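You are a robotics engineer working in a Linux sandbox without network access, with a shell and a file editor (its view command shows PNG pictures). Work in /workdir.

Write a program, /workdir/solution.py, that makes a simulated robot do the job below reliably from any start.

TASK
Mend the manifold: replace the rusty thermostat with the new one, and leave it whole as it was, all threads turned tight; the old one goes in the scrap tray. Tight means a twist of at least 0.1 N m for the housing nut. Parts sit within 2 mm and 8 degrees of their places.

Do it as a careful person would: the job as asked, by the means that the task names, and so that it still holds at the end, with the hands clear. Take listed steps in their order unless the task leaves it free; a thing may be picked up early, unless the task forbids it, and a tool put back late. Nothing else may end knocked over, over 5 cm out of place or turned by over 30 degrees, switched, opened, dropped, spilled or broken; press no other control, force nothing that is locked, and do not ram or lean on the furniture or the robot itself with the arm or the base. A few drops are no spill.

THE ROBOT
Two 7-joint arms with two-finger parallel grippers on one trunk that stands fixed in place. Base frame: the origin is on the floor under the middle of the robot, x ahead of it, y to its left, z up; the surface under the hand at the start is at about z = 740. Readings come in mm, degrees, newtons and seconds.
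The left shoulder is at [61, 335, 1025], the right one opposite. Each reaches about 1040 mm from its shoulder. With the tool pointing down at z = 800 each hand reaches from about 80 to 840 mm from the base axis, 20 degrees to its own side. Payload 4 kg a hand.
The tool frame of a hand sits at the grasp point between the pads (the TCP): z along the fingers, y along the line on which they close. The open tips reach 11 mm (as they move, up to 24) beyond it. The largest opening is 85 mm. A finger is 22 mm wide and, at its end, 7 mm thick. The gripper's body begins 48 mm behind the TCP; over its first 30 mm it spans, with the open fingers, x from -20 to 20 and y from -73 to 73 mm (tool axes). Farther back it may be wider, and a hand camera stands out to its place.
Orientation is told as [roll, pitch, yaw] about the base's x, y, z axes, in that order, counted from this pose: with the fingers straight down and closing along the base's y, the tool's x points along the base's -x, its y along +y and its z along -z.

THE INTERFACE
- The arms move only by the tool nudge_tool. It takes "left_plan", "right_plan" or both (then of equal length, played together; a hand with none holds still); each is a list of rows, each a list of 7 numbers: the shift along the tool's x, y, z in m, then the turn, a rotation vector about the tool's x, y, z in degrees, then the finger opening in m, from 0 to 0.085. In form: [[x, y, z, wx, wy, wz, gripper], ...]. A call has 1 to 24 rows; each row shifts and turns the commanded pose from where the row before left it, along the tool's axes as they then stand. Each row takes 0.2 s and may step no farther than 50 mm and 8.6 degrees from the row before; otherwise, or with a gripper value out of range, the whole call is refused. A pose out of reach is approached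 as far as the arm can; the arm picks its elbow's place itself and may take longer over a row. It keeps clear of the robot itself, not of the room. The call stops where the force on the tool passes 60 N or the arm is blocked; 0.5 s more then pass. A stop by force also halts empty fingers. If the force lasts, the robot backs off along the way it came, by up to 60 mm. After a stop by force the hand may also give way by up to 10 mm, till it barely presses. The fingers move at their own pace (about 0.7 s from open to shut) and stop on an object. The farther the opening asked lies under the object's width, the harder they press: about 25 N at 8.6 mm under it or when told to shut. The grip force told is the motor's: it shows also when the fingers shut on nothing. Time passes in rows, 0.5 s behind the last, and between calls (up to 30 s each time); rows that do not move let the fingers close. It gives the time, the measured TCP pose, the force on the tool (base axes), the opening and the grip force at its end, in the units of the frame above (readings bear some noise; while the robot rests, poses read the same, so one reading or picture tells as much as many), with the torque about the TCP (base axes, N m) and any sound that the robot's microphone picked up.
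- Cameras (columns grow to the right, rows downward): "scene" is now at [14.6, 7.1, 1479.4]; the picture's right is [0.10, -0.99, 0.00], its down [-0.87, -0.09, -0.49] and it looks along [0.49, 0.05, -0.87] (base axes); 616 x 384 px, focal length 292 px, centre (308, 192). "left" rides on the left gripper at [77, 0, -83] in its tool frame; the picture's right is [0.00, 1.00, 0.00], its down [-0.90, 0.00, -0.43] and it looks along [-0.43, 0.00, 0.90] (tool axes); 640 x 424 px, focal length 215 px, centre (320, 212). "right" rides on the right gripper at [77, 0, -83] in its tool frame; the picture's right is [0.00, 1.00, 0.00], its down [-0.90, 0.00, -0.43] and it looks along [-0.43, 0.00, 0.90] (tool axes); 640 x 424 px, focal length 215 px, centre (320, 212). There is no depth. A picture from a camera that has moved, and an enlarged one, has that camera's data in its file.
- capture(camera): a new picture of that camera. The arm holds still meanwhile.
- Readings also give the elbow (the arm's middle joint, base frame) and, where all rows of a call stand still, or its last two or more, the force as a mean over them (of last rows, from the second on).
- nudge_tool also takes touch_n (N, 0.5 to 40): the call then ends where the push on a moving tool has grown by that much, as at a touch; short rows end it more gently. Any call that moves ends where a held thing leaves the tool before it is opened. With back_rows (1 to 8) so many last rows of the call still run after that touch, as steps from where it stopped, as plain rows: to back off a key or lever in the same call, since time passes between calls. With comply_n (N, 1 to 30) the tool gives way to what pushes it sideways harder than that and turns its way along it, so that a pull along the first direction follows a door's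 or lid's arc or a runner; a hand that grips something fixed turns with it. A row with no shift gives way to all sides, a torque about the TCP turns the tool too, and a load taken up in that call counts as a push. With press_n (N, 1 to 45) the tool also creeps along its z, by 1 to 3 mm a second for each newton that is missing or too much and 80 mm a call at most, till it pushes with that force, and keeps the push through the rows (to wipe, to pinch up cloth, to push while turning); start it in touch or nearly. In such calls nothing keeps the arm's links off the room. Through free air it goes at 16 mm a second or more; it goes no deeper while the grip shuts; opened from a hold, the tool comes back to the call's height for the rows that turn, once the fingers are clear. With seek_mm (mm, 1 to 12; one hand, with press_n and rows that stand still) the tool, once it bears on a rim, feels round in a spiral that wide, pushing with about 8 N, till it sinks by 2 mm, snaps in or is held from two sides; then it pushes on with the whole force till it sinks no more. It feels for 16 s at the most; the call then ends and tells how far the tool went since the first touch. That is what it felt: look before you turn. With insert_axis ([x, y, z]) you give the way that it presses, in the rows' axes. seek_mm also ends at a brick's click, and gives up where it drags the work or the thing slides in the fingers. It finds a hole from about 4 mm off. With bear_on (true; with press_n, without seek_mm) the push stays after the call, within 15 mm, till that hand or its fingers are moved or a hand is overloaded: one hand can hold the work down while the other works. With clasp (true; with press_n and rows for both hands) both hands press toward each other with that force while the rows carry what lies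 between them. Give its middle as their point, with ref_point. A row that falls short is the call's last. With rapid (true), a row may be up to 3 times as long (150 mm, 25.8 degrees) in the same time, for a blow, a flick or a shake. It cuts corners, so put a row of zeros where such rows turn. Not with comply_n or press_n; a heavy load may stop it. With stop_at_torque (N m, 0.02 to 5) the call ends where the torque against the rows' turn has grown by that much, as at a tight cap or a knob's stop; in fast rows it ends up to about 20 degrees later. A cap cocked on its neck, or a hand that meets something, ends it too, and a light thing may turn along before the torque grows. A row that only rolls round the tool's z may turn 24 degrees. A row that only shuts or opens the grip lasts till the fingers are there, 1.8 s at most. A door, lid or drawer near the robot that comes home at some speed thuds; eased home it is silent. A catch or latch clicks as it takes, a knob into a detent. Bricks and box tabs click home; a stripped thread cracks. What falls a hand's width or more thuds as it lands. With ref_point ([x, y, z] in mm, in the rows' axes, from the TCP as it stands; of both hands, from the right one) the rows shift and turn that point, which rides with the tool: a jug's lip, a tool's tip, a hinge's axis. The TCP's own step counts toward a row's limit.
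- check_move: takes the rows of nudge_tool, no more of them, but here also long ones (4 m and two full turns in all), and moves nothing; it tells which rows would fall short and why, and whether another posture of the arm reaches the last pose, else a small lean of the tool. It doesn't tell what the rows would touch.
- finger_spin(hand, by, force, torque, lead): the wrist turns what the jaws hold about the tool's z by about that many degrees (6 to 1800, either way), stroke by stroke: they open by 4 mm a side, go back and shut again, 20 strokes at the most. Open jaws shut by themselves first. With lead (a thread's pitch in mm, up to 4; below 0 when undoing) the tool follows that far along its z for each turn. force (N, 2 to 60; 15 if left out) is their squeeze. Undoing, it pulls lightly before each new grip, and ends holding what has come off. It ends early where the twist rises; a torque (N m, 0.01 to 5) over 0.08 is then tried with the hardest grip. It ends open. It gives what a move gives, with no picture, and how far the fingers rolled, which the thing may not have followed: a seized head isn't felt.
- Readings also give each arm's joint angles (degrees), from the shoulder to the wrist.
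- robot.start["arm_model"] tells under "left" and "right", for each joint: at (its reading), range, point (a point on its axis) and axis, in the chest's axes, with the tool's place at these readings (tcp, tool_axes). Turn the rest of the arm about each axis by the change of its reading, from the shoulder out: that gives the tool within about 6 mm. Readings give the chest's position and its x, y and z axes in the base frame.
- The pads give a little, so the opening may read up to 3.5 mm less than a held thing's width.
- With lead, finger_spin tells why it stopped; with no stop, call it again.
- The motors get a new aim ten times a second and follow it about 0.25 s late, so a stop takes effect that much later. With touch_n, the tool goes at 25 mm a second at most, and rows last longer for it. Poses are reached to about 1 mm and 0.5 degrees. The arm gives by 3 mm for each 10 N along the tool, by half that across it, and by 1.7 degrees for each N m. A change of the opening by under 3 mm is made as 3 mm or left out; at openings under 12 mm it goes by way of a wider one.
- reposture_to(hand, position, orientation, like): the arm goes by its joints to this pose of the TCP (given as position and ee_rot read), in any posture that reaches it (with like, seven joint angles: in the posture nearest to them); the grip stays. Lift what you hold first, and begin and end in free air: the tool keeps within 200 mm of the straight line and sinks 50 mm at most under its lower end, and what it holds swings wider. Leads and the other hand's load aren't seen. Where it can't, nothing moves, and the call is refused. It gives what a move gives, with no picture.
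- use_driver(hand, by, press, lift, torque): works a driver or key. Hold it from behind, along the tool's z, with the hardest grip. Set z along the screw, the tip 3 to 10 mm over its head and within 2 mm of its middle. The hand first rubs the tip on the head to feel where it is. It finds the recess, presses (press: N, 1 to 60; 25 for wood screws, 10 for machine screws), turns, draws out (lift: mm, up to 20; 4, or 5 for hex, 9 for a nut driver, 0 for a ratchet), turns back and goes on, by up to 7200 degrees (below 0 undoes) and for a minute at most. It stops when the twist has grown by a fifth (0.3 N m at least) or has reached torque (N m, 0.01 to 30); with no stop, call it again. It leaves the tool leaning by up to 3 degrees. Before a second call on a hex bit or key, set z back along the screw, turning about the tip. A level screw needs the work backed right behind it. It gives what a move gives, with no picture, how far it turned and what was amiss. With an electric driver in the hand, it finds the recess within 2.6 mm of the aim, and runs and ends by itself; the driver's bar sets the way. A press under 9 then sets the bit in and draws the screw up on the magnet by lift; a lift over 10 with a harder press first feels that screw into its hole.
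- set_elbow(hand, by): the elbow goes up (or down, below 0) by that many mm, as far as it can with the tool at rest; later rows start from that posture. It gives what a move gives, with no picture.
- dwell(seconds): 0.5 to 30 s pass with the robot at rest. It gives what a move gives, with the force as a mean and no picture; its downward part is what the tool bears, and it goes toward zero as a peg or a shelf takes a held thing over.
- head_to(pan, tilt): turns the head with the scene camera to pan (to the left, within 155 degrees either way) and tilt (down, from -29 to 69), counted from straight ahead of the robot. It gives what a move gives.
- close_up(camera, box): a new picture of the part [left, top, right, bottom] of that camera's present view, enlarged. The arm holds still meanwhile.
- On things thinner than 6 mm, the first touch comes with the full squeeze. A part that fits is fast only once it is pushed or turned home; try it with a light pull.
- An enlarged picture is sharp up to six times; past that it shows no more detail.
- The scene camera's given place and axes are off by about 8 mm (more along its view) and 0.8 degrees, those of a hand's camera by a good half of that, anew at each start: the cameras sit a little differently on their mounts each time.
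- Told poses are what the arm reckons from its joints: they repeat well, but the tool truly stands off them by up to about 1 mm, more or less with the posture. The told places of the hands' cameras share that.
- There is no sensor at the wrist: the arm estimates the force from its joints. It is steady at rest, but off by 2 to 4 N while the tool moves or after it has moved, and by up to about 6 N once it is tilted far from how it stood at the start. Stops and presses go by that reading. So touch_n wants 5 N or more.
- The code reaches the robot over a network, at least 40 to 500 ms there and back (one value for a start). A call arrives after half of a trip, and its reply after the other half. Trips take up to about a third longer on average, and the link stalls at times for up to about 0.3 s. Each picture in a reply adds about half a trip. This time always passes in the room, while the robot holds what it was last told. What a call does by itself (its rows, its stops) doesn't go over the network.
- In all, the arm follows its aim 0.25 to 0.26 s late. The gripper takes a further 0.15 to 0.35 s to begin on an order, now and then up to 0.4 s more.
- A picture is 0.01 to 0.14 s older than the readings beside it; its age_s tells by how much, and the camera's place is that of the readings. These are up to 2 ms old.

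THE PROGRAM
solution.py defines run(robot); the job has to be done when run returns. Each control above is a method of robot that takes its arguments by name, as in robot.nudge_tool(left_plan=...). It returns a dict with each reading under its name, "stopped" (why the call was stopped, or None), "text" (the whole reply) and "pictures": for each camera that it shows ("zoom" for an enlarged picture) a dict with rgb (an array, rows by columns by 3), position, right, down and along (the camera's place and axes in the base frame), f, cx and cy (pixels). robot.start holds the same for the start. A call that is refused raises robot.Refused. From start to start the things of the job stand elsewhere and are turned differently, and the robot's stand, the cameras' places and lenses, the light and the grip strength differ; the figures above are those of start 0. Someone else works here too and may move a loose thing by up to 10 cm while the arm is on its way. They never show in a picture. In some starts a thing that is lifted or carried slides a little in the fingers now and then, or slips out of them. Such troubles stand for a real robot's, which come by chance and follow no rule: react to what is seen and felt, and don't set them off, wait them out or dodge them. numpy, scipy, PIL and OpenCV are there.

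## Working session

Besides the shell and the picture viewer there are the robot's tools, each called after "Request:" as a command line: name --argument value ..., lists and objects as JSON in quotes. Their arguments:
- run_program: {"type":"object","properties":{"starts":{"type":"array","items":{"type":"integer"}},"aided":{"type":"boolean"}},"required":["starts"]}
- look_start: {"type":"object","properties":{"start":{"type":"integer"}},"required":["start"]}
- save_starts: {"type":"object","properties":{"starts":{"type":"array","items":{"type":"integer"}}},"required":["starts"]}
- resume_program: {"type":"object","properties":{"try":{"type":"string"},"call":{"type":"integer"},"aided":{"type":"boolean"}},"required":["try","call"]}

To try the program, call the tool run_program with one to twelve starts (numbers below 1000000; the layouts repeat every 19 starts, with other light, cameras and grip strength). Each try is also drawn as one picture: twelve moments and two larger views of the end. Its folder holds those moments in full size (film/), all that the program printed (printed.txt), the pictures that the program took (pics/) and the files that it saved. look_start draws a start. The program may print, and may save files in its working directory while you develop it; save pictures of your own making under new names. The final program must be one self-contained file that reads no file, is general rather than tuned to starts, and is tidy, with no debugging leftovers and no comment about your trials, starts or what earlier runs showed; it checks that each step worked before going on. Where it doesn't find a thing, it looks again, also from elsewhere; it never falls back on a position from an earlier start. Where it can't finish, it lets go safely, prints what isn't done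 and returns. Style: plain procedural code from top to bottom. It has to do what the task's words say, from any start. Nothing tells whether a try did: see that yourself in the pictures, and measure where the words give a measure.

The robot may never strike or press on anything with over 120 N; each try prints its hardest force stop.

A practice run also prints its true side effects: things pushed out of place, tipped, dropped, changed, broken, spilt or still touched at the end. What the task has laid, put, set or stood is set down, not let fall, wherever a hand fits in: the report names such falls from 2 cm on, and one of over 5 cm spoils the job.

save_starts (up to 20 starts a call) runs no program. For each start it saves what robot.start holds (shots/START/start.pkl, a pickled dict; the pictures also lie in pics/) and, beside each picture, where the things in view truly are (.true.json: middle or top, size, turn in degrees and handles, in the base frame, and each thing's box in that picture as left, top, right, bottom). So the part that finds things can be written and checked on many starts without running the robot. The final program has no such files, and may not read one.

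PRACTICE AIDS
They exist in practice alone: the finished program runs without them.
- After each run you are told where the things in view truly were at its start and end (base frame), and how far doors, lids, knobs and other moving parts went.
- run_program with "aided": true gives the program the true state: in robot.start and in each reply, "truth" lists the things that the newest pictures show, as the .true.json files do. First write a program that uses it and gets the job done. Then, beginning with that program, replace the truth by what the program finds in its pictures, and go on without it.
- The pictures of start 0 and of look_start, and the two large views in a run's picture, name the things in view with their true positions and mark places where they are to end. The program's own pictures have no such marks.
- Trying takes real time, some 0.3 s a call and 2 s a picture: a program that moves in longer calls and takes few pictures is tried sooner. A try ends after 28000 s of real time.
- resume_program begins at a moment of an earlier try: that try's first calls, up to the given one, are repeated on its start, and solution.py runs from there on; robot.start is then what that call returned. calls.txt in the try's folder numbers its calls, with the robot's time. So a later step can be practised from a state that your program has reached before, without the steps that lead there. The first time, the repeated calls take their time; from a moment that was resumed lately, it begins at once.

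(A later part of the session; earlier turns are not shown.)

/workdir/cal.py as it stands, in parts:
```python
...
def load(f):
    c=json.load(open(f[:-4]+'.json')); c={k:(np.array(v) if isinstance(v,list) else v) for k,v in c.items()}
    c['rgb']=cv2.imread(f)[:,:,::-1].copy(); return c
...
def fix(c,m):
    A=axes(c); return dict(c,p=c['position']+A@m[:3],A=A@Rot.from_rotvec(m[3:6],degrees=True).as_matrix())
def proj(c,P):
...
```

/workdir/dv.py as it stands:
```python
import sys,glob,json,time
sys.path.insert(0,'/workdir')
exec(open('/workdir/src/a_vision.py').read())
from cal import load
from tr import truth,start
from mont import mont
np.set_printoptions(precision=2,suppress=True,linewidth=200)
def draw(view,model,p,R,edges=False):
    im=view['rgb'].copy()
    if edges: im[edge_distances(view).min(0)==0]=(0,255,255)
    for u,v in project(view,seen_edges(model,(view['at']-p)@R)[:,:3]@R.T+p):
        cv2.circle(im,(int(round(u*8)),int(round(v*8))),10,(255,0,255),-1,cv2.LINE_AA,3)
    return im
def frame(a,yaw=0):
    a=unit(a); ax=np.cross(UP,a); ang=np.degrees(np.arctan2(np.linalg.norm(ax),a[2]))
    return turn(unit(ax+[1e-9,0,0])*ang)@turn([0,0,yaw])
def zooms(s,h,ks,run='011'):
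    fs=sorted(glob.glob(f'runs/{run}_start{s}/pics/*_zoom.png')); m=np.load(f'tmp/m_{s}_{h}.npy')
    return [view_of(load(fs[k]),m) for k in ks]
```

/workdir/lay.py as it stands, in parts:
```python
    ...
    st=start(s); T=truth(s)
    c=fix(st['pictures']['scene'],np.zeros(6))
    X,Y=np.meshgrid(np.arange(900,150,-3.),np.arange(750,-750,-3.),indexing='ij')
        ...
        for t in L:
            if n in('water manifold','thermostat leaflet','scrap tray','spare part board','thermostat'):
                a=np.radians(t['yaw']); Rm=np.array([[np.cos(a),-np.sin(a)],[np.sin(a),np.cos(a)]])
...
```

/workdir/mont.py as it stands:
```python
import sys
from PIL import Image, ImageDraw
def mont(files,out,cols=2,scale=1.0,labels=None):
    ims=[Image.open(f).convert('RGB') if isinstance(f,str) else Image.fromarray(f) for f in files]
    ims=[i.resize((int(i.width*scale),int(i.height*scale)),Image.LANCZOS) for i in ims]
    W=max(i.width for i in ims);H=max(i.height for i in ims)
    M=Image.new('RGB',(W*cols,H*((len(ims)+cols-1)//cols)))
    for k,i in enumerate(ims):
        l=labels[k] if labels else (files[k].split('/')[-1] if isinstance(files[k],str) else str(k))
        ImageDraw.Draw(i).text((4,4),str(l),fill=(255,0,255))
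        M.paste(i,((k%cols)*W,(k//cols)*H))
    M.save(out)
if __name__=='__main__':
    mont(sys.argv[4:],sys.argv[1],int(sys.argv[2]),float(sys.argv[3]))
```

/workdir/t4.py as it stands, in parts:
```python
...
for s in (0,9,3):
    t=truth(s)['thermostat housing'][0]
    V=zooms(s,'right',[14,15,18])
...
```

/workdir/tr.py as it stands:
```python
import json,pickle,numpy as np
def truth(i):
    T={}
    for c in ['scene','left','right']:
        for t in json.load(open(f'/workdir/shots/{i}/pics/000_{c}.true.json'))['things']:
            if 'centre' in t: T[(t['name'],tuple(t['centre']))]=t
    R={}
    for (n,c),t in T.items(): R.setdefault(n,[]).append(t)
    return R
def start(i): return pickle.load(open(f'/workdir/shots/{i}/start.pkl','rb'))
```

View /workdir/tmp/a.png

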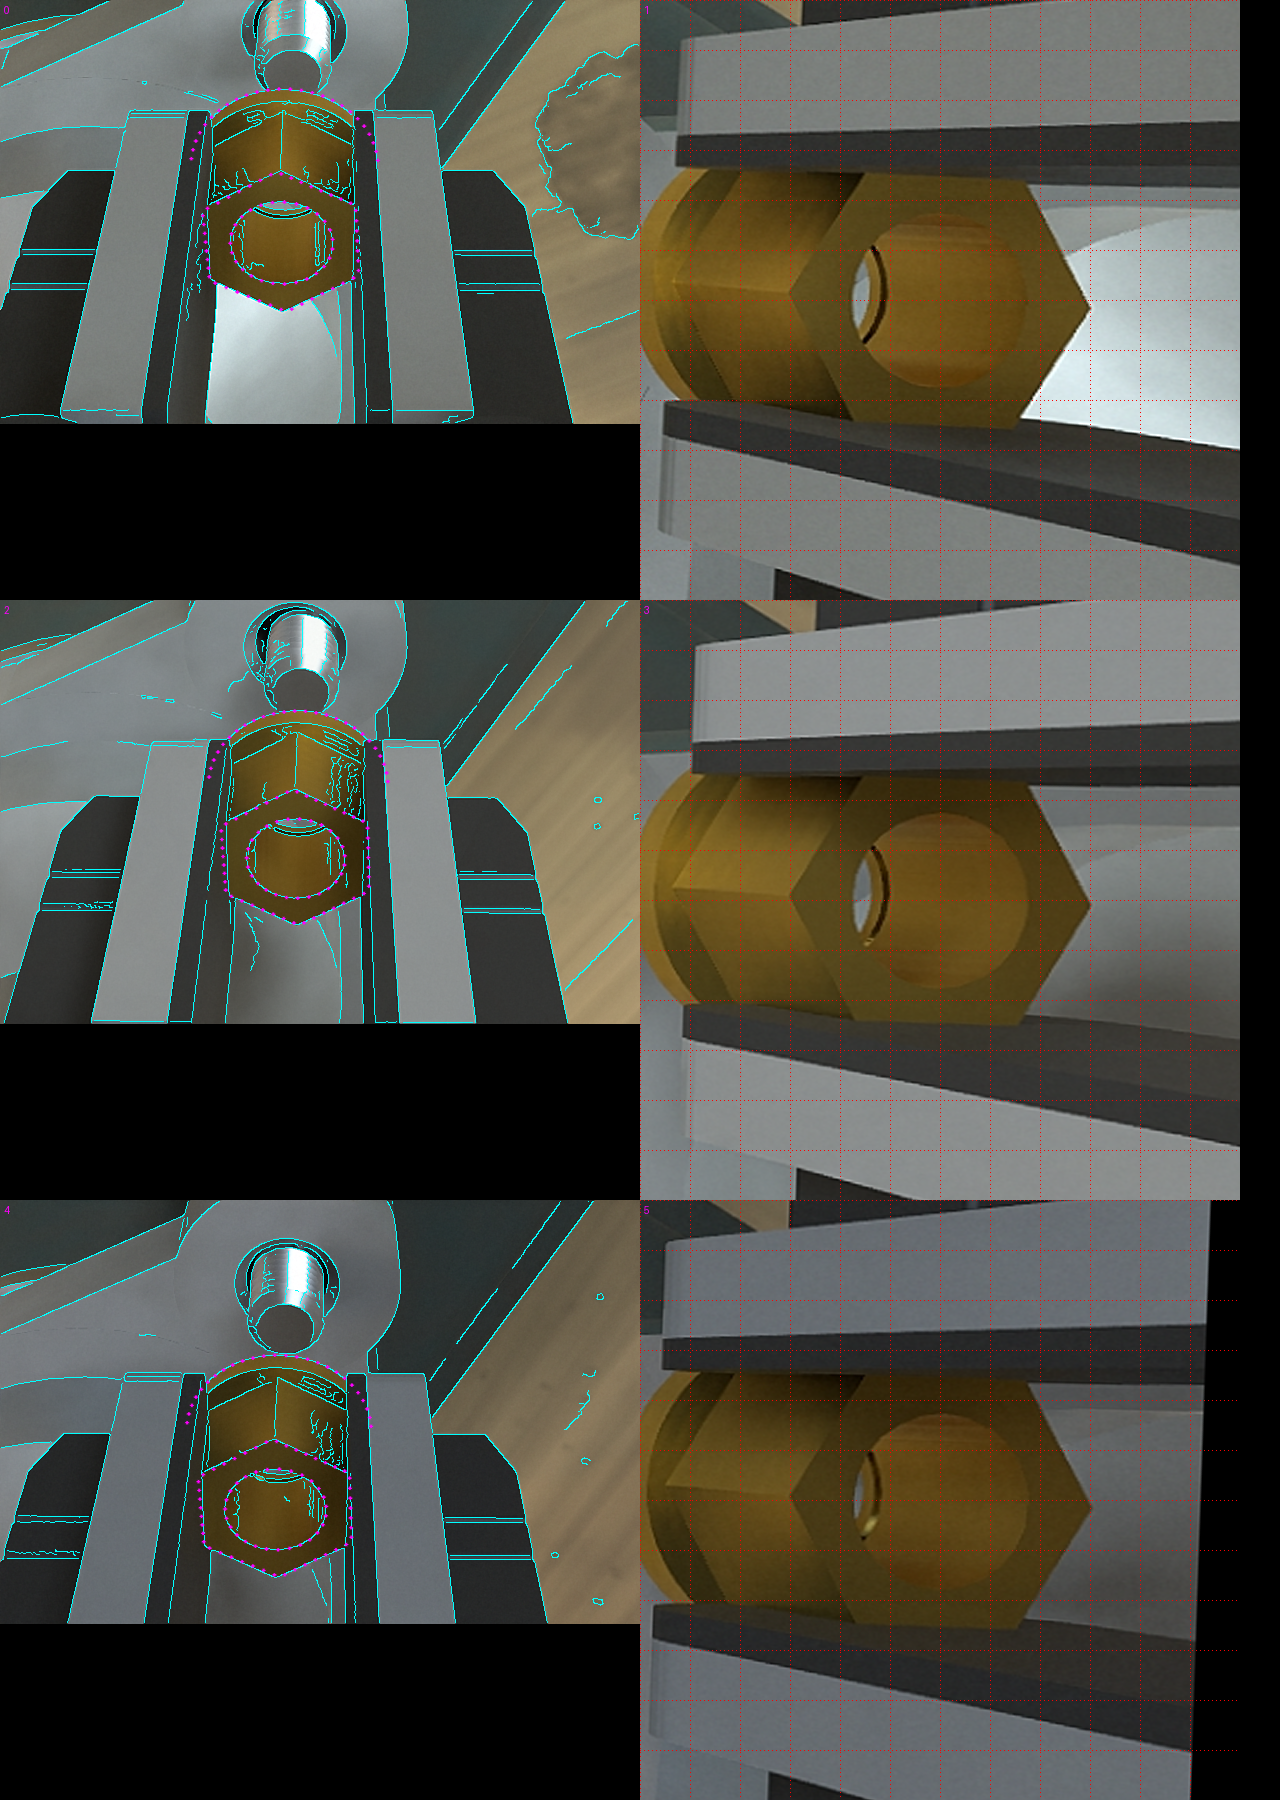

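```bash
cd /workdir && grep -h -o "stop stopped.*" runs/011_start3/printed.txt | sort | uniq -c | cut -c1-420; grep -h "NOTE" runs/011_start{3,5}/printed.txt | grep -v taken | cut -c1-500 | head; cat > src/a_vision.py <<'EOF'
"""Replace the rusty thermostat of the water manifold with the new one.

Lengths are in mm and angles in degrees. A pose is a pair (place, rotation matrix) in the base frame.
"""
import math

import cv2
import numpy as np
from scipy.optimize import least_squares
from scipy.spatial.transform import Rotation

UP = np.array([0.0, 0.0, 1.0])
TABLE = 740.0
RANDOM = np.random.default_rng(0)


# ---------------------------------------------------------------- geometry

def unit(v):
    v = np.asarray(v, float)
    return v / (np.linalg.norm(v, axis=-1, keepdims=True) + 1e-12)


def turn(vector):
    """Rotation matrix (or matrices) of rotation vectors."""
    return Rotation.from_rotvec(np.array(vector, float), degrees=True).as_matrix()


def turn_vector(rotation):
    return Rotation.from_matrix(rotation).as_rotvec(degrees=True)


def spin(angle):
    return turn(np.multiply.outer(angle, UP))


def bearing(v):
    return math.degrees(math.atan2(v[1], v[0]))


def wrap(angle, period=360.0):
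    return (angle + period / 2) % period - period / 2


def tilt_of(axis):
    return math.degrees(math.acos(np.clip(axis[2], -1, 1)))


def leaning(axis):
    """The smallest rotation that takes the vertical onto this axis."""
    return turn(unit(np.cross(UP, axis) + [1e-9, 0, 0]) * tilt_of(axis))


def apart(a, b):
    return math.hypot(a[0] - b[0], a[1] - b[1])


def at_height(place, z):
    return np.array([place[0], place[1], z])


# ---------------------------------------------------------------- the parts

def ring(radius, z, x=0.0):
    """Points and tangents of a circular edge."""
    a = np.linspace(0, 2 * np.pi, int(16 + 1.6 * radius), endpoint=False)
    return np.c_[x + radius * np.cos(a), radius * np.sin(a), z + 0 * a, -np.sin(a), np.cos(a), 0 * a]


def outline(corners):
    """Points and tangents of straight edges."""
    rows = []
    for a, b in zip(np.array(corners[:-1], float), np.array(corners[1:], float)):
        n = math.ceil(np.linalg.norm(b - a) / 2)
        rows += [[*(a + (b - a) * (i + 0.5) / n), *unit(b - a)] for i in range(n)]
    return np.array(rows)


def shape(round_edges, other_edges, discs):
    """Edges round the part's z axis, its other edges, and the discs (radius, z, x) that hide what lies behind them."""
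    return {"round": np.vstack(round_edges), "edges": np.vstack(round_edges + other_edges), "discs": np.array(discs, float)}


STUDS = (-47.0, 47.0)
BRIDGE = [(-20.5, 7.6), (-14.8, 20.3), (-12, 23.2), (-8, 24.7), (8, 24.7), (12, 23.2), (14.8, 20.3), (20.5, 7.6)]
HEXAGON = [(7.5 * math.cos(k * math.pi / 3), 7.5 * math.sin(k * math.pi / 3)) for k in range(7)]

THERMOSTAT_SHAPE = shape(
    [ring(27, 0), ring(27, 2.5), ring(17, 2.5), ring(15, 6), ring(13, -21), ring(13, -23), ring(7, -23), ring(6, -28)],
    [outline([(x, y, z) for x, z in BRIDGE]) for y in (-1, 1)],
    [(27, 0, 0), (27, 2.5, 0), (15, 6, 0), (12, -7, 0), (12, -14, 0), (13, -21, 0), (13, -23, 0), (7, -27, 0)])
HOUSING_SHAPE = shape(
    [ring(13, 66), ring(16.5, 66), ring(16.4, 34), ring(28.5, 22), ring(35, 0)],
    [ring(12.5, 10, x) for x in STUDS] + [ring(5.6, 10, x) for x in STUDS],
    [(16.5, 66, 0), (17.5, 63.5, 0), (16.4, 52, 0), (16.4, 42, 0), (16.4, 34, 0), (28.5, 22, 0), (28.5, 15, 0),
     (35, 10, 0), (35, 3, 0)] + [(r, 10, x * share) for x in STUDS for r, share in ((12.5, 1), (20, 0.6))])
SEAT_SHAPE = shape(
    [ring(36, 0), ring(28.6, 0)],
    [ring(12.5, 0, x) for x in STUDS] + [ring(3, 19.2, x) for x in STUDS],
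    [(4, z, x) for x in STUDS for z in (6, 12, 18)])
NUT_SHAPE = shape(
    [ring(4.4, 11), ring(8.7, 0), ring(8.7, 1.5)],
    [outline([(x, y, 11) for x, y in HEXAGON])] + [outline([(x, y, 3.5), (x, y, 11)]) for x, y in HEXAGON[:6]],
    [(6.9, 11, 0), (6.9, 7, 0), (6.9, 3.5, 0), (8.7, 1.5, 0), (8.7, 0, 0)])


# ---------------------------------------------------------------- pictures

def view_of(picture, error=np.zeros(6)):
    """A picture with its camera's pose, corrected by the error of its mount (shift and turn in its own axes)."""
    u, _, vt = np.linalg.svd(np.stack([picture["right"], picture["down"], picture["along"]], 1))
    axes = u @ vt
    return {"rgb": np.asarray(picture["rgb"], np.uint8), "f": picture["f"],
            "centre": np.array([picture["cx"], picture["cy"]]) - 0.5,
            "at": picture["position"] + axes @ error[:3], "axes": axes @ turn(error[3:])}


def project(view, points):
    d = (points - view["at"]) @ view["axes"]
    return d[..., :2] / np.maximum(d[..., 2:], 1.0) * view["f"] + view["centre"]


# ---------------------------------------------------------------- finding things by their colour

CELL = 3.0
GRID = np.stack(np.meshgrid(np.arange(150, 810, CELL), np.arange(-630, 630, CELL), indexing="ij"), -1)


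def colours(view, z):
    """Redness, blueness and lightness of the grid's cells at height z, against the table's wood, and which are in sight."""
    points = np.dstack([GRID, np.full(GRID.shape[:2], z)])
    pixels = project(view, points).astype("f4")
    rows, columns = view["rgb"].shape[:2]
    seen = ((pixels > 1) & (pixels < [columns - 2, rows - 2])).all(2) & ((points - view["at"]) @ view["axes"][:, 2] > 1)
    seen &= pixels[..., 1] < view.get("fingers", rows)
    r, g, b = np.log(cv2.remap(view["rgb"], pixels, None, cv2.INTER_LINEAR) + 8.0).transpose(2, 0, 1)
    tones = np.stack([r - g, b - g, g])
    warm = seen & (r - b > 0.15) & (r - g < 0.45)
    wood = np.median(tones[:, warm], axis=1) if warm.any() else np.zeros(3)
    return tones - wood[:, None, None], seen


def is_wood(red, blue, light):
    return (np.abs(red) < 0.12) & (np.abs(blue) < 0.16) & (light > -0.65)


def is_dark_green(red, blue, light):
    return (red < -0.08) & (blue > 0.05) & (light < -0.45)


def is_red(red, blue, light):
    return (red > 0.45) & (blue > -0.05)


def is_grey(red, blue, light):
    return (blue > 0.13) & (red < 0.05)


def is_brass(red, blue, light):
    return (blue < -0.22) & (red < 0.25)


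def is_brown(red, blue, light):
    return (red > 0.12) & (red < 0.5) & (light < -0.4)


def share_of(views, colour, z):
    """For each cell, the share of the views that show it in this colour."""
    hits = count = 0
    for view in views:
        tones, seen = colours(view, z)
        hits, count = hits + (colour(*tones) & seen), count + seen
    return (hits / np.maximum(count, 1)).astype("f4")


def mean_within(image, radius):
    n = int(radius / CELL)
    disc = (np.hypot(*np.ogrid[-n:n + 1, -n:n + 1]) <= radius / CELL).astype("f4")
    return cv2.filter2D(image, -1, disc / disc.sum())


def patches(views, colour, z, radius, most=4):
    """Middles of the patches of this colour and about this radius, the likeliest first."""
    share = share_of(views, colour, z)
    inside = mean_within(share, radius)
    around = (9 * mean_within(share, 3 * radius) - 4 * mean_within(share, 2 * radius)) / 5
    score = inside * (1 - around) ** 2 * mean_within(share_of(views, is_wood, z), 2.5 * radius + 15)
    found = []
    while len(found) < most and score.max() > 0.02:
        peak = GRID.reshape(-1, 2)[score.argmax()]
        distance = np.linalg.norm(GRID - peak, axis=2)
        weight = (share * (distance < 1.5 * radius))[..., None]
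        found.append(at_height((GRID * weight).sum((0, 1)) / weight.sum(), z))
        score[distance < 2 * radius + 10] = 0
    return found


# ---------------------------------------------------------------- finding poses by edges

BINS = 12
EVERY_WAY = np.array([[math.sqrt(1 - z * z) * math.cos(2.4 * k), math.sqrt(1 - z * z) * math.sin(2.4 * k), z]
                      for k, z in enumerate(np.linspace(1, -1, 220))])


def edge_distances(view):
    """For each direction, every pixel's distance to the nearest edge that runs that way."""
    if "edges" not in view:
        image = cv2.GaussianBlur(np.sqrt(view["rgb"].astype("f4") + 6), (0, 0), 1.3)
        gx, gy = cv2.Sobel(image, cv2.CV_32F, 1, 0), cv2.Sobel(image, cv2.CV_32F, 0, 1)
        gain = 100 / max(0.12, float(np.median(np.hypot(gx, gy).max(2))))
        edge = cv2.Canny(*[(g * gain).clip(-2e4, 2e4).astype("i2") for g in (gx, gy)], 220, 400, L2gradient=True) > 0
        across = np.arctan2(2 * (gx * gy).sum(2), (gx * gx - gy * gy).sum(2)) / 2
        way = (across / np.pi + 0.5) * BINS
        maps = np.stack([cv2.distanceTransform((~edge | (np.abs(wrap(way - k, BINS)) > 1.3)).astype("u1"), cv2.DIST_L2, 5)
                         for k in range(BINS)]).clip(0, 1e3)
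        maps[:, [0, -1]] = maps[:, :, [0, -1]] = 1e3
        view["edges"] = maps
    return view["edges"]


def seen_edges(model, eye):
    """The model's edge points that are not hidden from an eye at this place in its frame."""
    edges, discs = model["edges"], model["discs"]
    way = eye - edges[:, :3]
    share = (discs[:, 1] - edges[:, 2:3]) / (way[:, 2:] + 1e-9)
    x, y = edges[:, :1] + share * way[:, :1] - discs[:, 2], edges[:, 1:2] + share * way[:, 1:2]
    return edges[~((share > 1e-4) & (share < 1) & (np.hypot(x, y) < discs[:, 0])).any(1)]


def match(model, views, places, rotations, blur):
    """How well the model's edges lie on the pictures' edges (0 to 1), for each of many similar poses."""
    total = 0
    for view in views:
        maps = edge_distances(view)
        edges = seen_edges(model, (view["at"] - places.mean(0)) @ rotations[0]).astype("f4")
        to_camera = (rotations.transpose(0, 2, 1) @ view["axes"]).astype("f4")
        point = edges[:, :3] @ to_camera + ((places - view["at"]) @ view["axes"]).astype("f4")[:, None]
        along = edges[:, 3:] @ to_camera
        depth = np.maximum(point[..., 2], 1)
        x, y = point[..., 0] / depth, point[..., 1] / depth
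        way = np.arctan2(along[..., 1] - y * along[..., 2], along[..., 0] - x * along[..., 2])
        k = np.rint(way * (BINS / np.pi)).astype(int) % BINS
        u = np.rint(x * view["f"] + view["centre"][0]).astype(int).clip(0, maps.shape[2] - 1)
        v = np.rint(y * view["f"] + view["centre"][1]).astype(int).clip(0, maps.shape[1] - 1)
        off = maps[k, v, u] / np.maximum(blur * view["f"] / depth, 1.2)
        total = total + (1 / (1 + off * off)).mean(1)
    return total / len(views)


def refine(model, views, pose, shift, twist, rounds=14):
    """Shrinking random search round a pose, with this spread along and about the model's axes. Gives (score, pose)."""
    place, rotation = pose
    spread = np.r_[np.ones(3) * shift, np.ones(3) * twist]
    for size in np.geomspace(1, 0.06 / spread[:3].max(), rounds):
        step = RANDOM.normal(size=(160, 6)) * spread * size * (RANDOM.random((160, 6)) < 0.6)
        step[0] = 0
        score = match(model, views, place + step[:, :3] @ rotation.T, rotation @ turn(step[:, 3:]),
                      max(0.25, 0.6 * spread[:3].max() * size))
        best = step[np.argsort(-score)[:4]].mean(0)
        place, rotation = place + rotation @ best[:3], rotation @ turn(best[3:])
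    return float(match(model, views, place[None], rotation[None], 0.3)[0]), (place, rotation)


def search(model, views, middle, reach, axes=(UP,), lean=0.0):
    """The best pose in a box round a middle, with the model's z axis within about lean of one of these axes."""
    size = np.hypot(*model["round"][:, :2].T).max()
    step = 0.6 + size / 8
    steps = [np.arange(-int(r / step), int(r / step) + 1) * step for r in reach]
    places = middle + np.stack(np.meshgrid(*steps), -1).reshape(-1, 3)
    body = dict(model, edges=model["round"][::2])
    seeds = []
    for axis in axes:
        score = match(body, views, places, leaning(axis)[None], 0.7 * step)
        seeds += [(score[i], (places[i], leaning(axis))) for i in np.argsort(-score)[:max(2, 24 // len(axes))]]
    shift = np.array([1, 1, reach[2] > 0]) * step / 2
    seeds = [refine(body, views, pose, shift, [lean, lean, 0], 8) for _, pose in sorted(seeds, key=lambda s: -s[0])[:40]]
    fits = []
    for _, (place, rotation) in sorted(seeds, key=lambda s: -s[0])[:8]:
        rolls = rotation @ spin(np.arange(0, 180, 3.0))
        score = [match(model, views, place[None], roll[None], 0.3 * step)[0] for roll in rolls]
        fits.append(refine(model, views, (place, rolls[np.argmax(score)]), shift / 2, [lean / 3, lean / 3, 2]))
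    return max(fits, key=lambda f: f[0])
EOF
cat > t5.py <<'EOF'
from dv import *
import collections
for s in range(38):
    st=start(s); T=truth(s); V=[]
    for c in ('scene','left','right'):
        v=view_of(st['pictures'][c])
        if c!='scene': v['fingers']=v['centre'][1]+0.08*v['f']
        V.append(v)
    out=[]
    t0=time.time()
    for nm,col,z,r in (('water manifold',is_dark_green,765,70),('scrap tray',is_red,750,55),('thermostat',is_grey,770,22),('spare part board',is_brown,775,14)):
        P=patches(V,col,z,r); c=T[nm][0]['centre']; d=[apart(p,c) for p in P]
        out.append('%s #%d %4.0f/%d'%(nm[:6],np.argmin(d),min(d),len(d)) if d else nm+' none')
    print(s,' | '.join(out),'%.1f'%(time.time()-t0))
EOF
python3 t5.py
```

```text
      1 stop stopped in row 11 (right hand): the force on the tool changed by as much as was asked; the commanded pose now lies on the row's line, as far along as the tool got []
      1 stop stopped in row 14 (right hand): the force on the tool changed by as much as was asked; the commanded pose now lies on the row's line, as far along as the tool got []
      1 stop stopped in row 7 (right hand): the force on the tool changed by as much as was asked; the commanded pose now lies on the row's line, as far along as the tool got []
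      1 stop stopped in row 9 (right hand): the force on the tool changed by as much as was asked; the commanded pose now lies on the row's line, as far along as the tool got []
   NOTE nudge_tool {'heard': 'thud'}
   NOTE nudge_tool {'right hand out of reach, approached as far as the arm can': 'row 7 (row 7: joint 1 at its end (1 is at the shoulder); short by 6.0 mm and 4.0 degrees)'}
   NOTE nudge_tool {'right hand out of reach, approached as far as the arm can': 'row 1 (row 1: joint 1 at its end (1 is at the shoulder); short by 36.0 mm and 0.0 degrees)'}
   NOTE nudge_tool {'right hand out of reach, approached as far as the arm can': 'row 23 (row 23: joint 1 at its end (1 is at the shoulder); short by 4.0 mm and 0.0 degrees)'}
   NOTE nudge_tool {'heard': 'thud'}
   NOTE nudge_tool {'right hand out of reach, approached as far as the arm can': 'row 10 (row 10: joint 1, 7 at its end (1 is at the shoulder); short by 4.0 mm and 4.0 degrees)'}
   NOTE nudge_tool {'right hand out of reach, approached as far as the arm can': 'row 3 (row 3: joint 1, 7 at its end (1 is at the shoulder); short by 33.0 mm and 1.0 degrees)'}
   NOTE nudge_tool {'right hand out of reach, approached as far as the arm can': 'row 4 (row 4: joint 1, 7 at its end (1 is at the shoulder); short by 7.0 mm and 0.0 degrees)'}
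0 water  #1    8/4 | scrap  #0   17/4 | thermo #2   15/4 | spare  #0    9/4 0.4
1 water  #1   17/4 | scrap  #0   19/4 | thermo #0    2/4 | spare  #0   24/4 0.4
2 water  #1   18/4 | scrap  #0    7/4 | thermo #0   11/4 | spare  #0   14/4 0.3
3 water  #0   29/4 | scrap  #0   13/4 | thermo #0    6/4 | spare  #0    7/4 0.3Traceback (most recent call last):
  File "/workdir/t5.py", line 12, in <module>
    P=patches(V,col,z,r); c=T[nm][0]['centre']; d=[apart(p,c) for p in P]
                            ~^^^^
KeyError: 'scrap tray'
```

```bash
cd /workdir && cat > t5.py <<'EOF'
from dv import *
ims=[]
for s in range(int(sys.argv[1]),int(sys.argv[2])):
    st=start(s); T=truth(s); V=[]
    for c in ('scene','left','right'):
        v=view_of(st['pictures'][c])
        if c!='scene': v['fingers']=v['centre'][1]+0.08*v['f']
        V.append(v)
    out=[]
    im=np.dstack([share_of(V,is_red,750),share_of(V,is_dark_green,765),share_of(V,is_grey,770)])*255
    im=np.maximum(im,share_of(V,is_wood,740)[...,None]*[110,90,0]).astype('u1')
    for nm,col,z,r in (('water manifold',is_dark_green,765,70),('scrap tray',is_red,750,55),('thermostat',is_grey,770,22),('spare part board',is_brown,775,14)):
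        if nm not in T: out.append('-'); continue
        P=patches(V,col,z,r); c=T[nm][0]['centre']; d=[apart(p,c) for p in P]
        out.append('%s #%d %4.0f/%d'%(nm[:6],np.argmin(d),min(d),len(d)) if d else nm+' none')
        if d: cv2.circle(im,(int((P[0][1]+630)/3),int((P[0][0]-150)/3)),r//3,(255,255,255))
    ims.append(im[::-1,::-1].copy())
    print(s,' | '.join(out))
mont(ims[:20],'tmp/a.png',4,1)
EOF
python3 t5.py 0 38
```

```text
0 water  #1    8/4 | scrap  #0   17/4 | thermo #2   15/4 | spare  #0    9/4
1 water  #1   17/4 | scrap  #0   19/4 | thermo #0    2/4 | spare  #0   24/4
2 water  #1   18/4 | scrap  #0    7/4 | thermo #0   11/4 | spare  #0   14/4
3 water  #0   29/4 | scrap  #0   13/4 | thermo #0    6/4 | spare  #0    7/4
4 water  #0   19/4 | - | thermo #0    7/4 | spare  #0    5/4
5 water  #1   27/4 | scrap  #0   10/4 | thermo #0    3/4 | spare  #0    5/4
6 water  #0   23/4 | scrap  #0    5/4 | thermo #0    6/4 | spare  #0    4/4
7 water  #0   15/4 | scrap  #0    4/4 | thermo #0   12/4 | -
8 water  #1   38/4 | scrap  #0    6/4 | thermo #0    7/4 | spare  #0   19/4
9 water  #0   25/4 | scrap  #0   20/4 | thermo #2   23/4 | spare  #0   13/4
10 water  #0   15/4 | scrap  #0    8/4 | thermo #1    1/4 | spare  #0    4/4
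11 water  #0   17/4 | scrap  #0   12/4 | thermo #0   11/4 | spare  #0  829/4
12 water  #2   31/4 | scrap  #0   12/4 | thermo #0    8/4 | spare  #0   17/4
13 water  #1   22/4 | scrap  #0   13/4 | thermo #0   10/4 | spare  #0    8/4
14 water  #1   31/4 | scrap  #0    7/4 | thermo #0    0/4 | spare  #0    3/4
15 water  #0   38/4 | scrap  #0   11/4 | thermo #2    8/4 | -
16 water  #0   24/4 | scrap  #0   19/4 | thermo #0    3/4 | spare  #0    3/4
17 water  #1   30/4 | - | thermo #0    7/4 | spare  #0    6/4
18 water  #0   19/4 | scrap  #0   12/3 | thermo #2   13/4 | spare  #0    4/4
19 water  #1   22/4 | scrap  #0   17/4 | thermo #1   12/4 | spare  #0   10/4
20 water  #0    4/4 | scrap  #0   12/4 | thermo #0   22/4 | spare  #0   15/4
21 water  #0   24/4 | scrap  #0   16/4 | thermo #1    3/4 | spare  #0   34/4
22 water  #1   32/4 | scrap  #0    9/4 | thermo #0    3/4 | -
23 water  #0   18/4 | scrap  #0    5/4 | thermo #0    6/4 | spare  #0    5/4
24 water  #1   33/4 | scrap  #0    9/4 | thermo #1    6/4 | spare  #0    5/4
25 water  #0   24/4 | scrap  #0   12/4 | thermo #0    7/4 | spare  #0    1/4
26 water  #1   13/4 | scrap  #0    5/4 | thermo #0    9/4 | spare  #0   36/4
27 water  #1   40/4 | scrap  #0    9/4 | thermo #1    6/4 | spare  #1    9/4
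28 water  #0   28/4 | scrap  #0   26/4 | thermo #2   13/4 | spare  #1    9/4
29 water  #0    7/4 | scrap  #0    2/4 | thermo #0    7/4 | spare  #0    8/4
30 water  #1    8/4 | scrap  #0    4/4 | thermo #1   16/4 | spare  #3  812/4
31 water  #1   14/4 | scrap  #0   10/4 | thermo #0   10/4 | spare  #1   14/4
32 water  #0   29/4 | scrap  #0   15/4 | thermo #0   10/4 | -
33 water  #0   28/4 | scrap  #0    8/4 | thermo #0   13/4 | spare  #0   16/4
34 water  #0   26/4 | scrap  #0   17/4 | thermo #2    6/4 | spare  #2    8/4
35 water  #0   14/4 | scrap  #0    8/4 | thermo #0    3/4 | -
36 water  #0   14/4 | scrap  #0   12/4 | thermo #0    6/4 | spare  #0    7/4
37 water  #0   19/4 | scrap  #0   15/4 | thermo #2    9/4 | spare  #0   11/4
```

View /workdir/tmp/a.png

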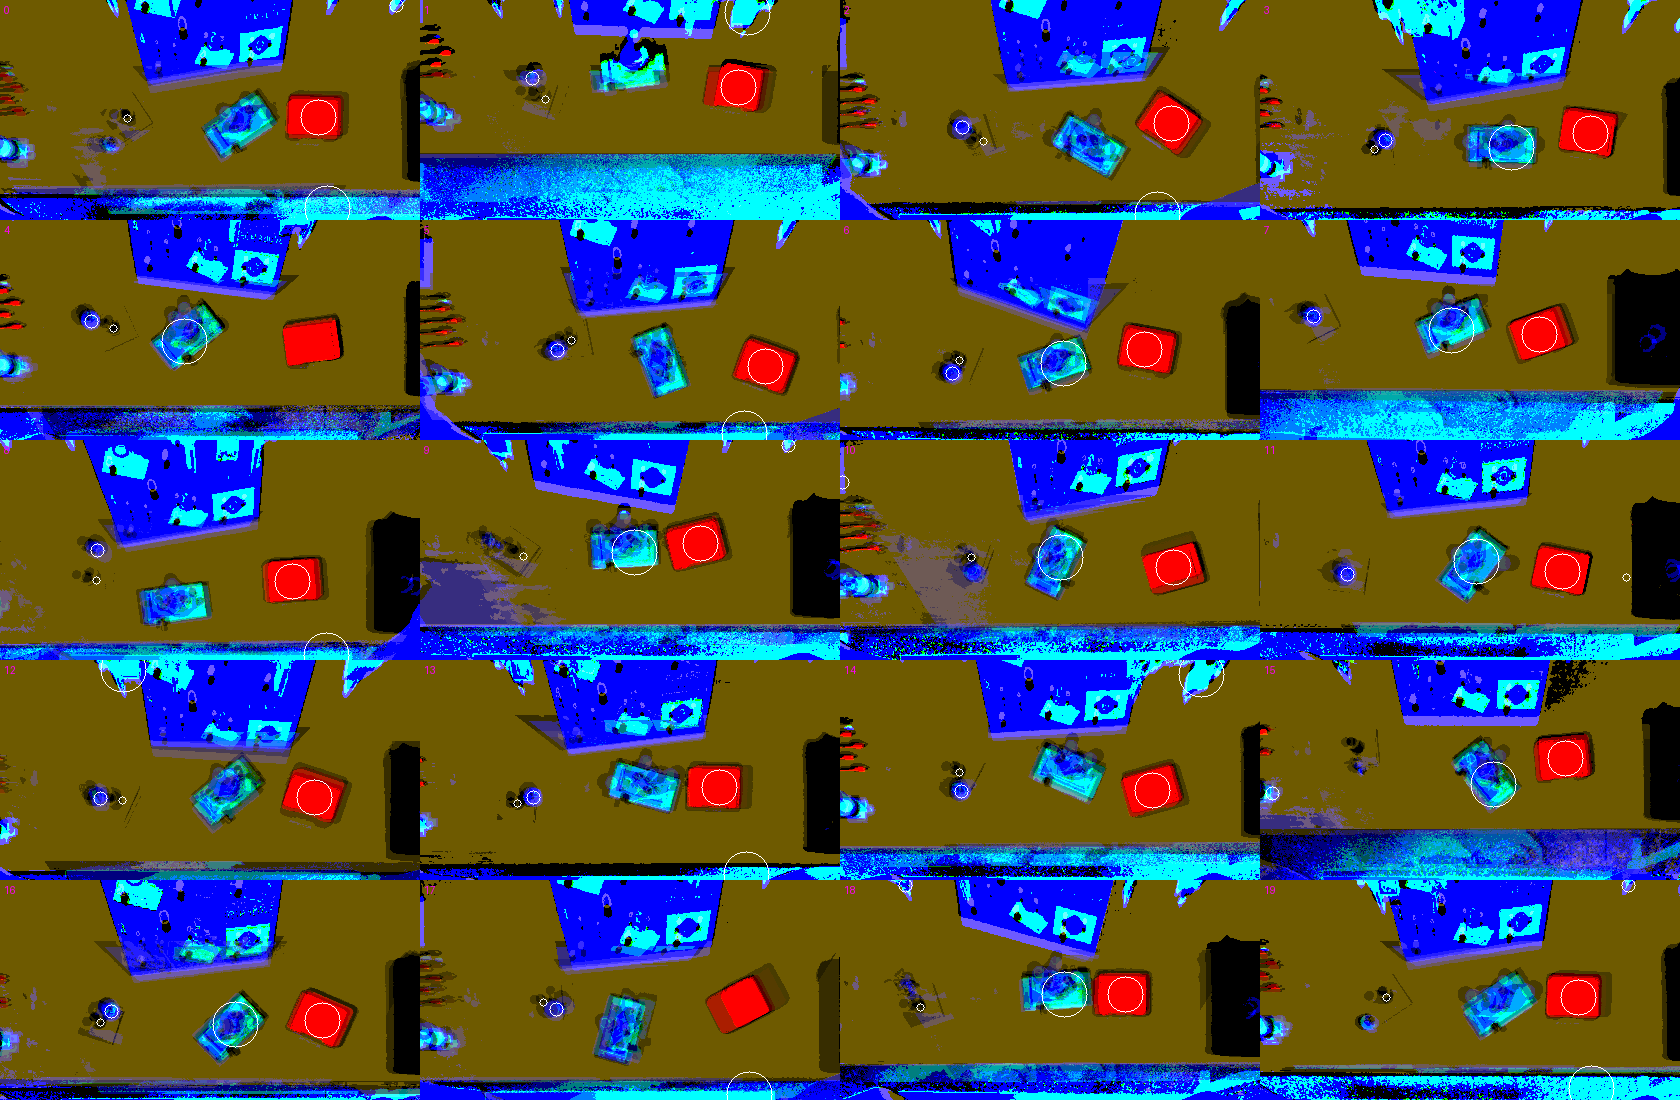

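```bash
cd /workdir && python3 - <<'EOF'
s=open('src/a_vision.py').read()
s=s.replace('''    r, g, b = np.log(cv2.remap(view["rgb"], pixels, None, cv2.INTER_LINEAR) + 8.0).transpose(2, 0, 1)
    tones = np.stack([r - g, b - g, g])
    warm = seen & (r - b > 0.15) & (r - g < 0.45)
    wood = np.median(tones[:, warm], axis=1) if warm.any() else np.zeros(3)
    return tones - wood[:, None, None], seen
''','''    r, g, b = np.log(cv2.remap(view["rgb"], pixels, None, cv2.INTER_LINEAR) + 8.0).transpose(2, 0, 1)
    tones = np.stack([r - g, b - g, g])
    warm = seen & (r - b > 0.15) & (r - g < 0.45)
    tones -= np.median(tones[:, warm], axis=1)[:, None, None] if warm.any() else 0
    bleached_wood = (r > math.log(256)) & (g - b > 0.05) & (g - b < 0.45)
    return tones * ~bleached_wood, seen
''')
s=s.replace('''def is_dark_green(red, blue, light):
    return (red < -0.08) & (blue > 0.05) & (light < -0.45)
''','''def is_dark_green(red, blue, light):
    return (red < -0.06) & (blue > 0.05) & (light < -0.3)
''')
s=s.replace('''def is_grey(red, blue, light):
    return (blue > 0.13) & (red < 0.05)
''','''def is_steel(red, blue, light):
    return ((blue > 0.13) | (light < -0.5)) & (red < 0.1) & (blue > -0.05)
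''')
s=s.replace("return cv2.filter2D(image, -1, disc / disc.sum())","return cv2.filter2D(image, -1, disc / disc.sum(), borderType=cv2.BORDER_CONSTANT)")
s=s.replace('''    around = (9 * mean_within(share, 3 * radius) - 4 * mean_within(share, 2 * radius)) / 5
    score = inside * (1 - around) ** 2 * mean_within(share_of(views, is_wood, z), 2.5 * radius + 15)
''','''    wood = share_of(views, is_wood, z)
    inner, outer = radius + 20, radius + 55
    around = (mean_within(wood, outer) * outer ** 2 - mean_within(wood, inner) * inner ** 2) / (outer ** 2 - inner ** 2)
    score = inside * around ** 3
''').replace("score.max() > 0.02","score.max() > 0.005")
open('src/a_vision.py','w').write(s)
EOF
sed -i 's/is_grey/is_steel/g' t5.py; python3 t5.py 0 38
```

```text
0 water  #0   11/4 | scrap  #0    7/4 | thermo #0   14/4 | spare  #0    9/4
1 water  #0   29/4 | scrap  #0   25/4 | thermo #0    5/4 | spare  #1    9/4
2 water  #0    7/4 | scrap  #0    8/4 | thermo #0   10/4 | spare  #1   13/4
3 water  #0   21/4 | scrap  #0    4/4 | thermo #0    6/4 | spare  #0    7/4
4 water  #0    5/4 | - | thermo #0    9/4 | spare  #0    5/4
5 water  #0   17/4 | scrap  #0   11/4 | thermo #0    4/4 | spare  #0    5/4
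6 water  #0    1/4 | scrap  #0    2/4 | thermo #0    2/4 | spare  #0    4/4
7 water  #0    8/4 | scrap  #0   16/4 | thermo #0    6/4 | -
8 water  #0   18/4 | scrap  #0    8/4 | thermo #0    5/4 | spare  #1   10/4
9 water  #0    7/4 | scrap  #0   25/4 | thermo #0   19/4 | spare  #0   13/4
10 water  #0    5/4 | scrap  #0   18/4 | thermo #0    2/4 | spare  #0    4/4
11 water  #0    6/4 | scrap  #0   12/4 | thermo #0   10/4 | spare  #1   26/4
12 water  #0   19/4 | scrap  #0   28/4 | thermo #0    7/4 | spare  #2    6/4
13 water  #0    1/4 | scrap  #0   21/4 | thermo #0   10/4 | spare  #0    9/4
14 water  #0   14/4 | scrap  #0    7/4 | thermo #0    2/4 | spare  #0    2/4
15 water  #0   19/4 | scrap  #0    9/4 | thermo #0   11/4 | -
16 water  #0    5/4 | scrap  #0   14/4 | thermo #0    3/4 | spare  #0    3/4
17 water  #0    3/4 | - | thermo #0   13/4 | spare  #0    6/4
18 water  #0   10/4 | scrap  #0   15/4 | thermo #0    8/4 | spare  #0   15/4
19 water  #0    6/4 | scrap  #0    8/4 | thermo #0   11/4 | spare  #0   10/4
20 water  #0   11/4 | scrap  #0   24/4 | thermo #0   21/4 | spare  #0   15/4
21 water  #0   13/4 | scrap  #0   14/4 | thermo #0    2/4 | spare  #1    5/4
22 water  #0   12/4 | scrap  #0    4/4 | thermo #0    4/4 | -
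23 water  #0    6/4 | scrap  #0   17/4 | thermo #0    7/4 | spare  #0    6/4
24 water  #0   19/4 | scrap  #0    1/4 | thermo #0    5/4 | spare  #1    6/4
25 water  #0    5/4 | scrap  #0   12/4 | thermo #0    5/4 | spare  #0    1/4
26 water  #0    3/4 | scrap  #0    5/4 | thermo #0    8/4 | spare  #0   37/4
27 water  #0   24/4 | scrap  #0   25/4 | thermo #0    5/4 | spare  #1    9/4
28 water  #0    7/4 | scrap  #0   33/4 | thermo #0    4/4 | spare  #0    5/4
29 water  #0   11/4 | scrap  #0   18/4 | thermo #0    6/4 | spare  #0    7/4
30 water  #0   18/4 | scrap  #0    9/4 | thermo #0   13/4 | spare  #2   37/4
31 water  #0    7/4 | scrap  #0   12/4 | thermo #0   11/4 | spare  #0   14/4
32 water  #0    5/4 | scrap  #0    8/4 | thermo #0   13/4 | -
33 water  #0   11/4 | scrap  #0   12/4 | thermo #0   12/4 | spare  #0   16/4
34 water  #0   19/4 | scrap  #0    9/4 | thermo #0    7/4 | spare  #2   16/4
35 water  #0    3/4 | scrap  #0    6/4 | thermo #0    7/4 | -
36 water  #0    7/4 | scrap  #0   13/4 | thermo #0    5/4 | spare  #0    6/4
37 water  #0    6/4 | scrap  #0   23/4 | thermo #0    2/4 | spare  #0   10/4
```

```bash
cd /workdir && cat >> src/a_vision.py <<'EOF'


def mount_error(pictures, error, pose):
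    """The camera's error and the upright housing's pose that agree best with pictures of it from several sides."""
    for _ in range(2):
        marks = []
        for picture in pictures:
            view = view_of(picture, error)
            _, (place, rotation) = max((refine(HOUSING_SHAPE, [view], pose, shift, 1.0) for shift in (0.5, 2, 4, 6)), key=lambda f: f[0])
            points = seen_edges(HOUSING_SHAPE, (view["at"] - place) @ rotation)[::4, :3]
            marks.append((picture, points, project(view, place + points @ rotation.T)))

        def misfit(x):
            place, rotation = at_height(x[6:8], pose[0][2]), spin(x[8])
            return np.concatenate([(project(view_of(picture, x[:6]), place + points @ rotation.T) - pixels).ravel()
                                   for picture, points, pixels in marks] + [x[:3] / 4, x[3:6] * 2])

        x = least_squares(misfit, np.r_[error, pose[0][:2], bearing(pose[1][:, 0])], loss="soft_l1").x
        error, pose = x[:6], (at_height(x[6:8], pose[0][2]), spin(x[8]))
    return error, pose
EOF
cat > t6.py <<'EOF'
from dv import *
ims=[]
for s in (0,9,3,5):
    t=truth(s)['thermostat'][0]; c=np.array(t['centre'])
    for ks in ([0,1],[1,2],[0],[2]):
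        V=zooms(s,'left',ks); t0=time.time()
        sc,(p,R)=search(THERMOSTAT_SHAPE,V,at_height(c+[9,-7,0],770),[20,20,12],EVERY_WAY,5)
        print(s,ks,'%.1fs %.2f'%(time.time()-t0,sc),p,R[:,2],'tilt %.1f yaw %.1f'%(tilt_of(R[:,2]),wrap(bearing(R[:,0])-t['yaw'],180)))
    ims.append(draw(V[0],THERMOSTAT_SHAPE,p,R))
    fs=sorted(glob.glob(f'runs/011_start{s}/pics/*_zoom.png'))[3:6]; P=[load(f) for f in fs]
    t=truth(s)['thermostat housing'][0]; c=np.array(t['centre']); t0=time.time()
    sc,pose=search(HOUSING_SHAPE,[view_of(P[0])],at_height(c+[15,-20,0],812),[40,40,10],lean=1)
    print('  H %.1fs %.2f'%(time.time()-t0,sc),pose[0],wrap(bearing(pose[1][:,0])-t['yaw'],180))
    m,pose=mount_error(P,np.zeros(6),(at_height(pose[0],812),pose[1]))
    V=[view_of(q,m) for q in P]
    print('  cal %.1fs'%(time.time()-t0),m,np.load(f'tmp/m_{s}_right.npy'),pose[0],c,[match(HOUSING_SHAPE,[v],pose[0][None],pose[1][None],.3).round(2) for v in V])
    ims+=[draw(v,HOUSING_SHAPE,*pose) for v in V[1:]]
    for x in STUDS:
        sc,(p,R)=search(NUT_SHAPE,V,pose[0]+pose[1]@[x,0,10],[2,2,0]); print('     nut %.2f'%sc,(p-pose[0])@pose[1],wrap(bearing(R[:,0])-t['yaw'],60))
mont(ims,'tmp/a.png',3,.9)
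EOF
python3 t6.py
```

```text
0 [0, 1] 2.5s 0.82 [382.72 296.72 758.95] [-0.33  0.55 -0.77] tilt 140.4 yaw -61.6
0 [1, 2] 2.4s 0.79 [382.66 296.86 758.39] [-0.33  0.55 -0.77] tilt 140.0 yaw 45.6
0 [0] 1.3s 0.90 [382.34 296.63 758.27] [-0.33  0.55 -0.77] tilt 140.1 yaw 51.5
0 [2] 1.3s 0.88 [382.22 296.58 759.04] [-0.33  0.55 -0.77] tilt 140.1 yaw 45.0
  H 0.4s 0.69 [447.98 -86.87 819.3 ] 0.49532201965752165
  cal 1.5s [ 3.43  0.16  9.04 -0.64 -0.04 -0.06] [ 3.48 -0.4   8.7  -0.82 -0.04  0.06] [441.87 -90.07 812.  ] [442. -90. 845.] [array([0.66], dtype=float32), array([0.61], dtype=float32), array([0.61], dtype=float32)]
     nut 0.74 [-46.92   0.02  10.  ] -29.240444137933522
     nut 0.76 [46.83  0.07 10.  ] -29.285598116453542
9 [0, 1] 2.8s 0.62 [491.4  394.66 766.43] [0.33 0.92 0.21] tilt 78.0 yaw -0.6
9 [1, 2] 2.9s 0.62 [491.24 394.93 765.75] [0.33 0.92 0.2 ] tilt 78.3 yaw 0.1
9 [0] 1.4s 0.61 [491.24 394.54 766.15] [0.33 0.92 0.2 ] tilt 78.4 yaw -0.3
9 [2] 1.6s 0.63 [491.05 394.73 766.29] [0.33 0.92 0.2 ] tilt 78.4 yaw 4.3
  H 0.5s 0.68 [480.61  14.47 815.41] -0.17819593915214682
  cal 1.5s [ 3.15 -1.    2.92  0.35 -0.53 -0.04] [ 2.93 -0.82  4.09  0.45 -0.42 -0.17] [481.42  13.3  812.  ] [482.  13. 845.] [array([0.67], dtype=float32), array([0.63], dtype=float32), array([0.64], dtype=float32)]
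     nut 0.61 [-46.95  -0.01  10.  ] 28.96351367563159
     nut 0.73 [46.93 -0.07 10.  ] 29.086924502693762
3 [0, 1] 2.5s 0.78 [391.17 247.62 777.65] [ 0.09 -0.13  0.99] tilt 9.3 yaw 0.0
3 [1, 2] 2.6s 0.72 [391.22 247.28 778.26] [ 0.1  -0.13  0.99] tilt 9.4 yaw 0.1
3 [0] 1.4s 0.77 [391.34 247.7  777.85] [ 0.09 -0.13  0.99] tilt 9.3 yaw -0.1
3 [2] 1.5s 0.69 [391.5  247.29 777.71] [ 0.1  -0.13  0.99] tilt 9.8 yaw -0.2
  H 0.5s 0.66 [373.11 -91.73 820.85] -0.07986907641929974
  cal 1.6s [ 3.3  -3.63  7.88  0.36  0.14 -0.11] [ 3.56 -3.53  7.79  0.34  0.04 -0.09] [374.4  -95.49 812.  ] [375. -96. 845.] [array([0.62], dtype=float32), array([0.63], dtype=float32), array([0.6], dtype=float32)]
     nut 0.54 [-46.94   0.11  10.  ] 29.067091796627324
     nut 0.74 [46.89 -0.   10.  ] 28.507889178869732
5 [0, 1] 2.9s 0.73 [414.36 217.17 776.97] [ 0. -0.  1.] tilt 0.1 yaw -0.6
5 [1, 2] 2.8s 0.70 [414.39 216.92 777.11] [ 0. -0.  1.] tilt 0.2 yaw -0.0
5 [0] 1.4s 0.73 [414.48 217.27 777.27] [-0.01  0.    1.  ] tilt 0.5 yaw -0.4
5 [2] 1.4s 0.74 [414.35 216.83 776.86] [ 0.01 -0.01  1.  ] tilt 0.5 yaw 0.1
  H 0.4s 0.71 [384.99 -87.88 814.25] 0.0764805209480528
  cal 1.5s [ 1.87 -0.6   1.87  0.14  0.4   0.49] [ 1.33 -0.57  1.98  0.19  0.55  0.34] [385.39 -91.46 812.  ] [385. -91. 845.] [array([0.66], dtype=float32), array([0.6], dtype=float32), array([0.66], dtype=float32)]
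     nut 0.65 [-47.   0.  10.] -29.372445409015427
     nut 0.63 [46.84 -0.01 10.  ] 29.29736131567796
```

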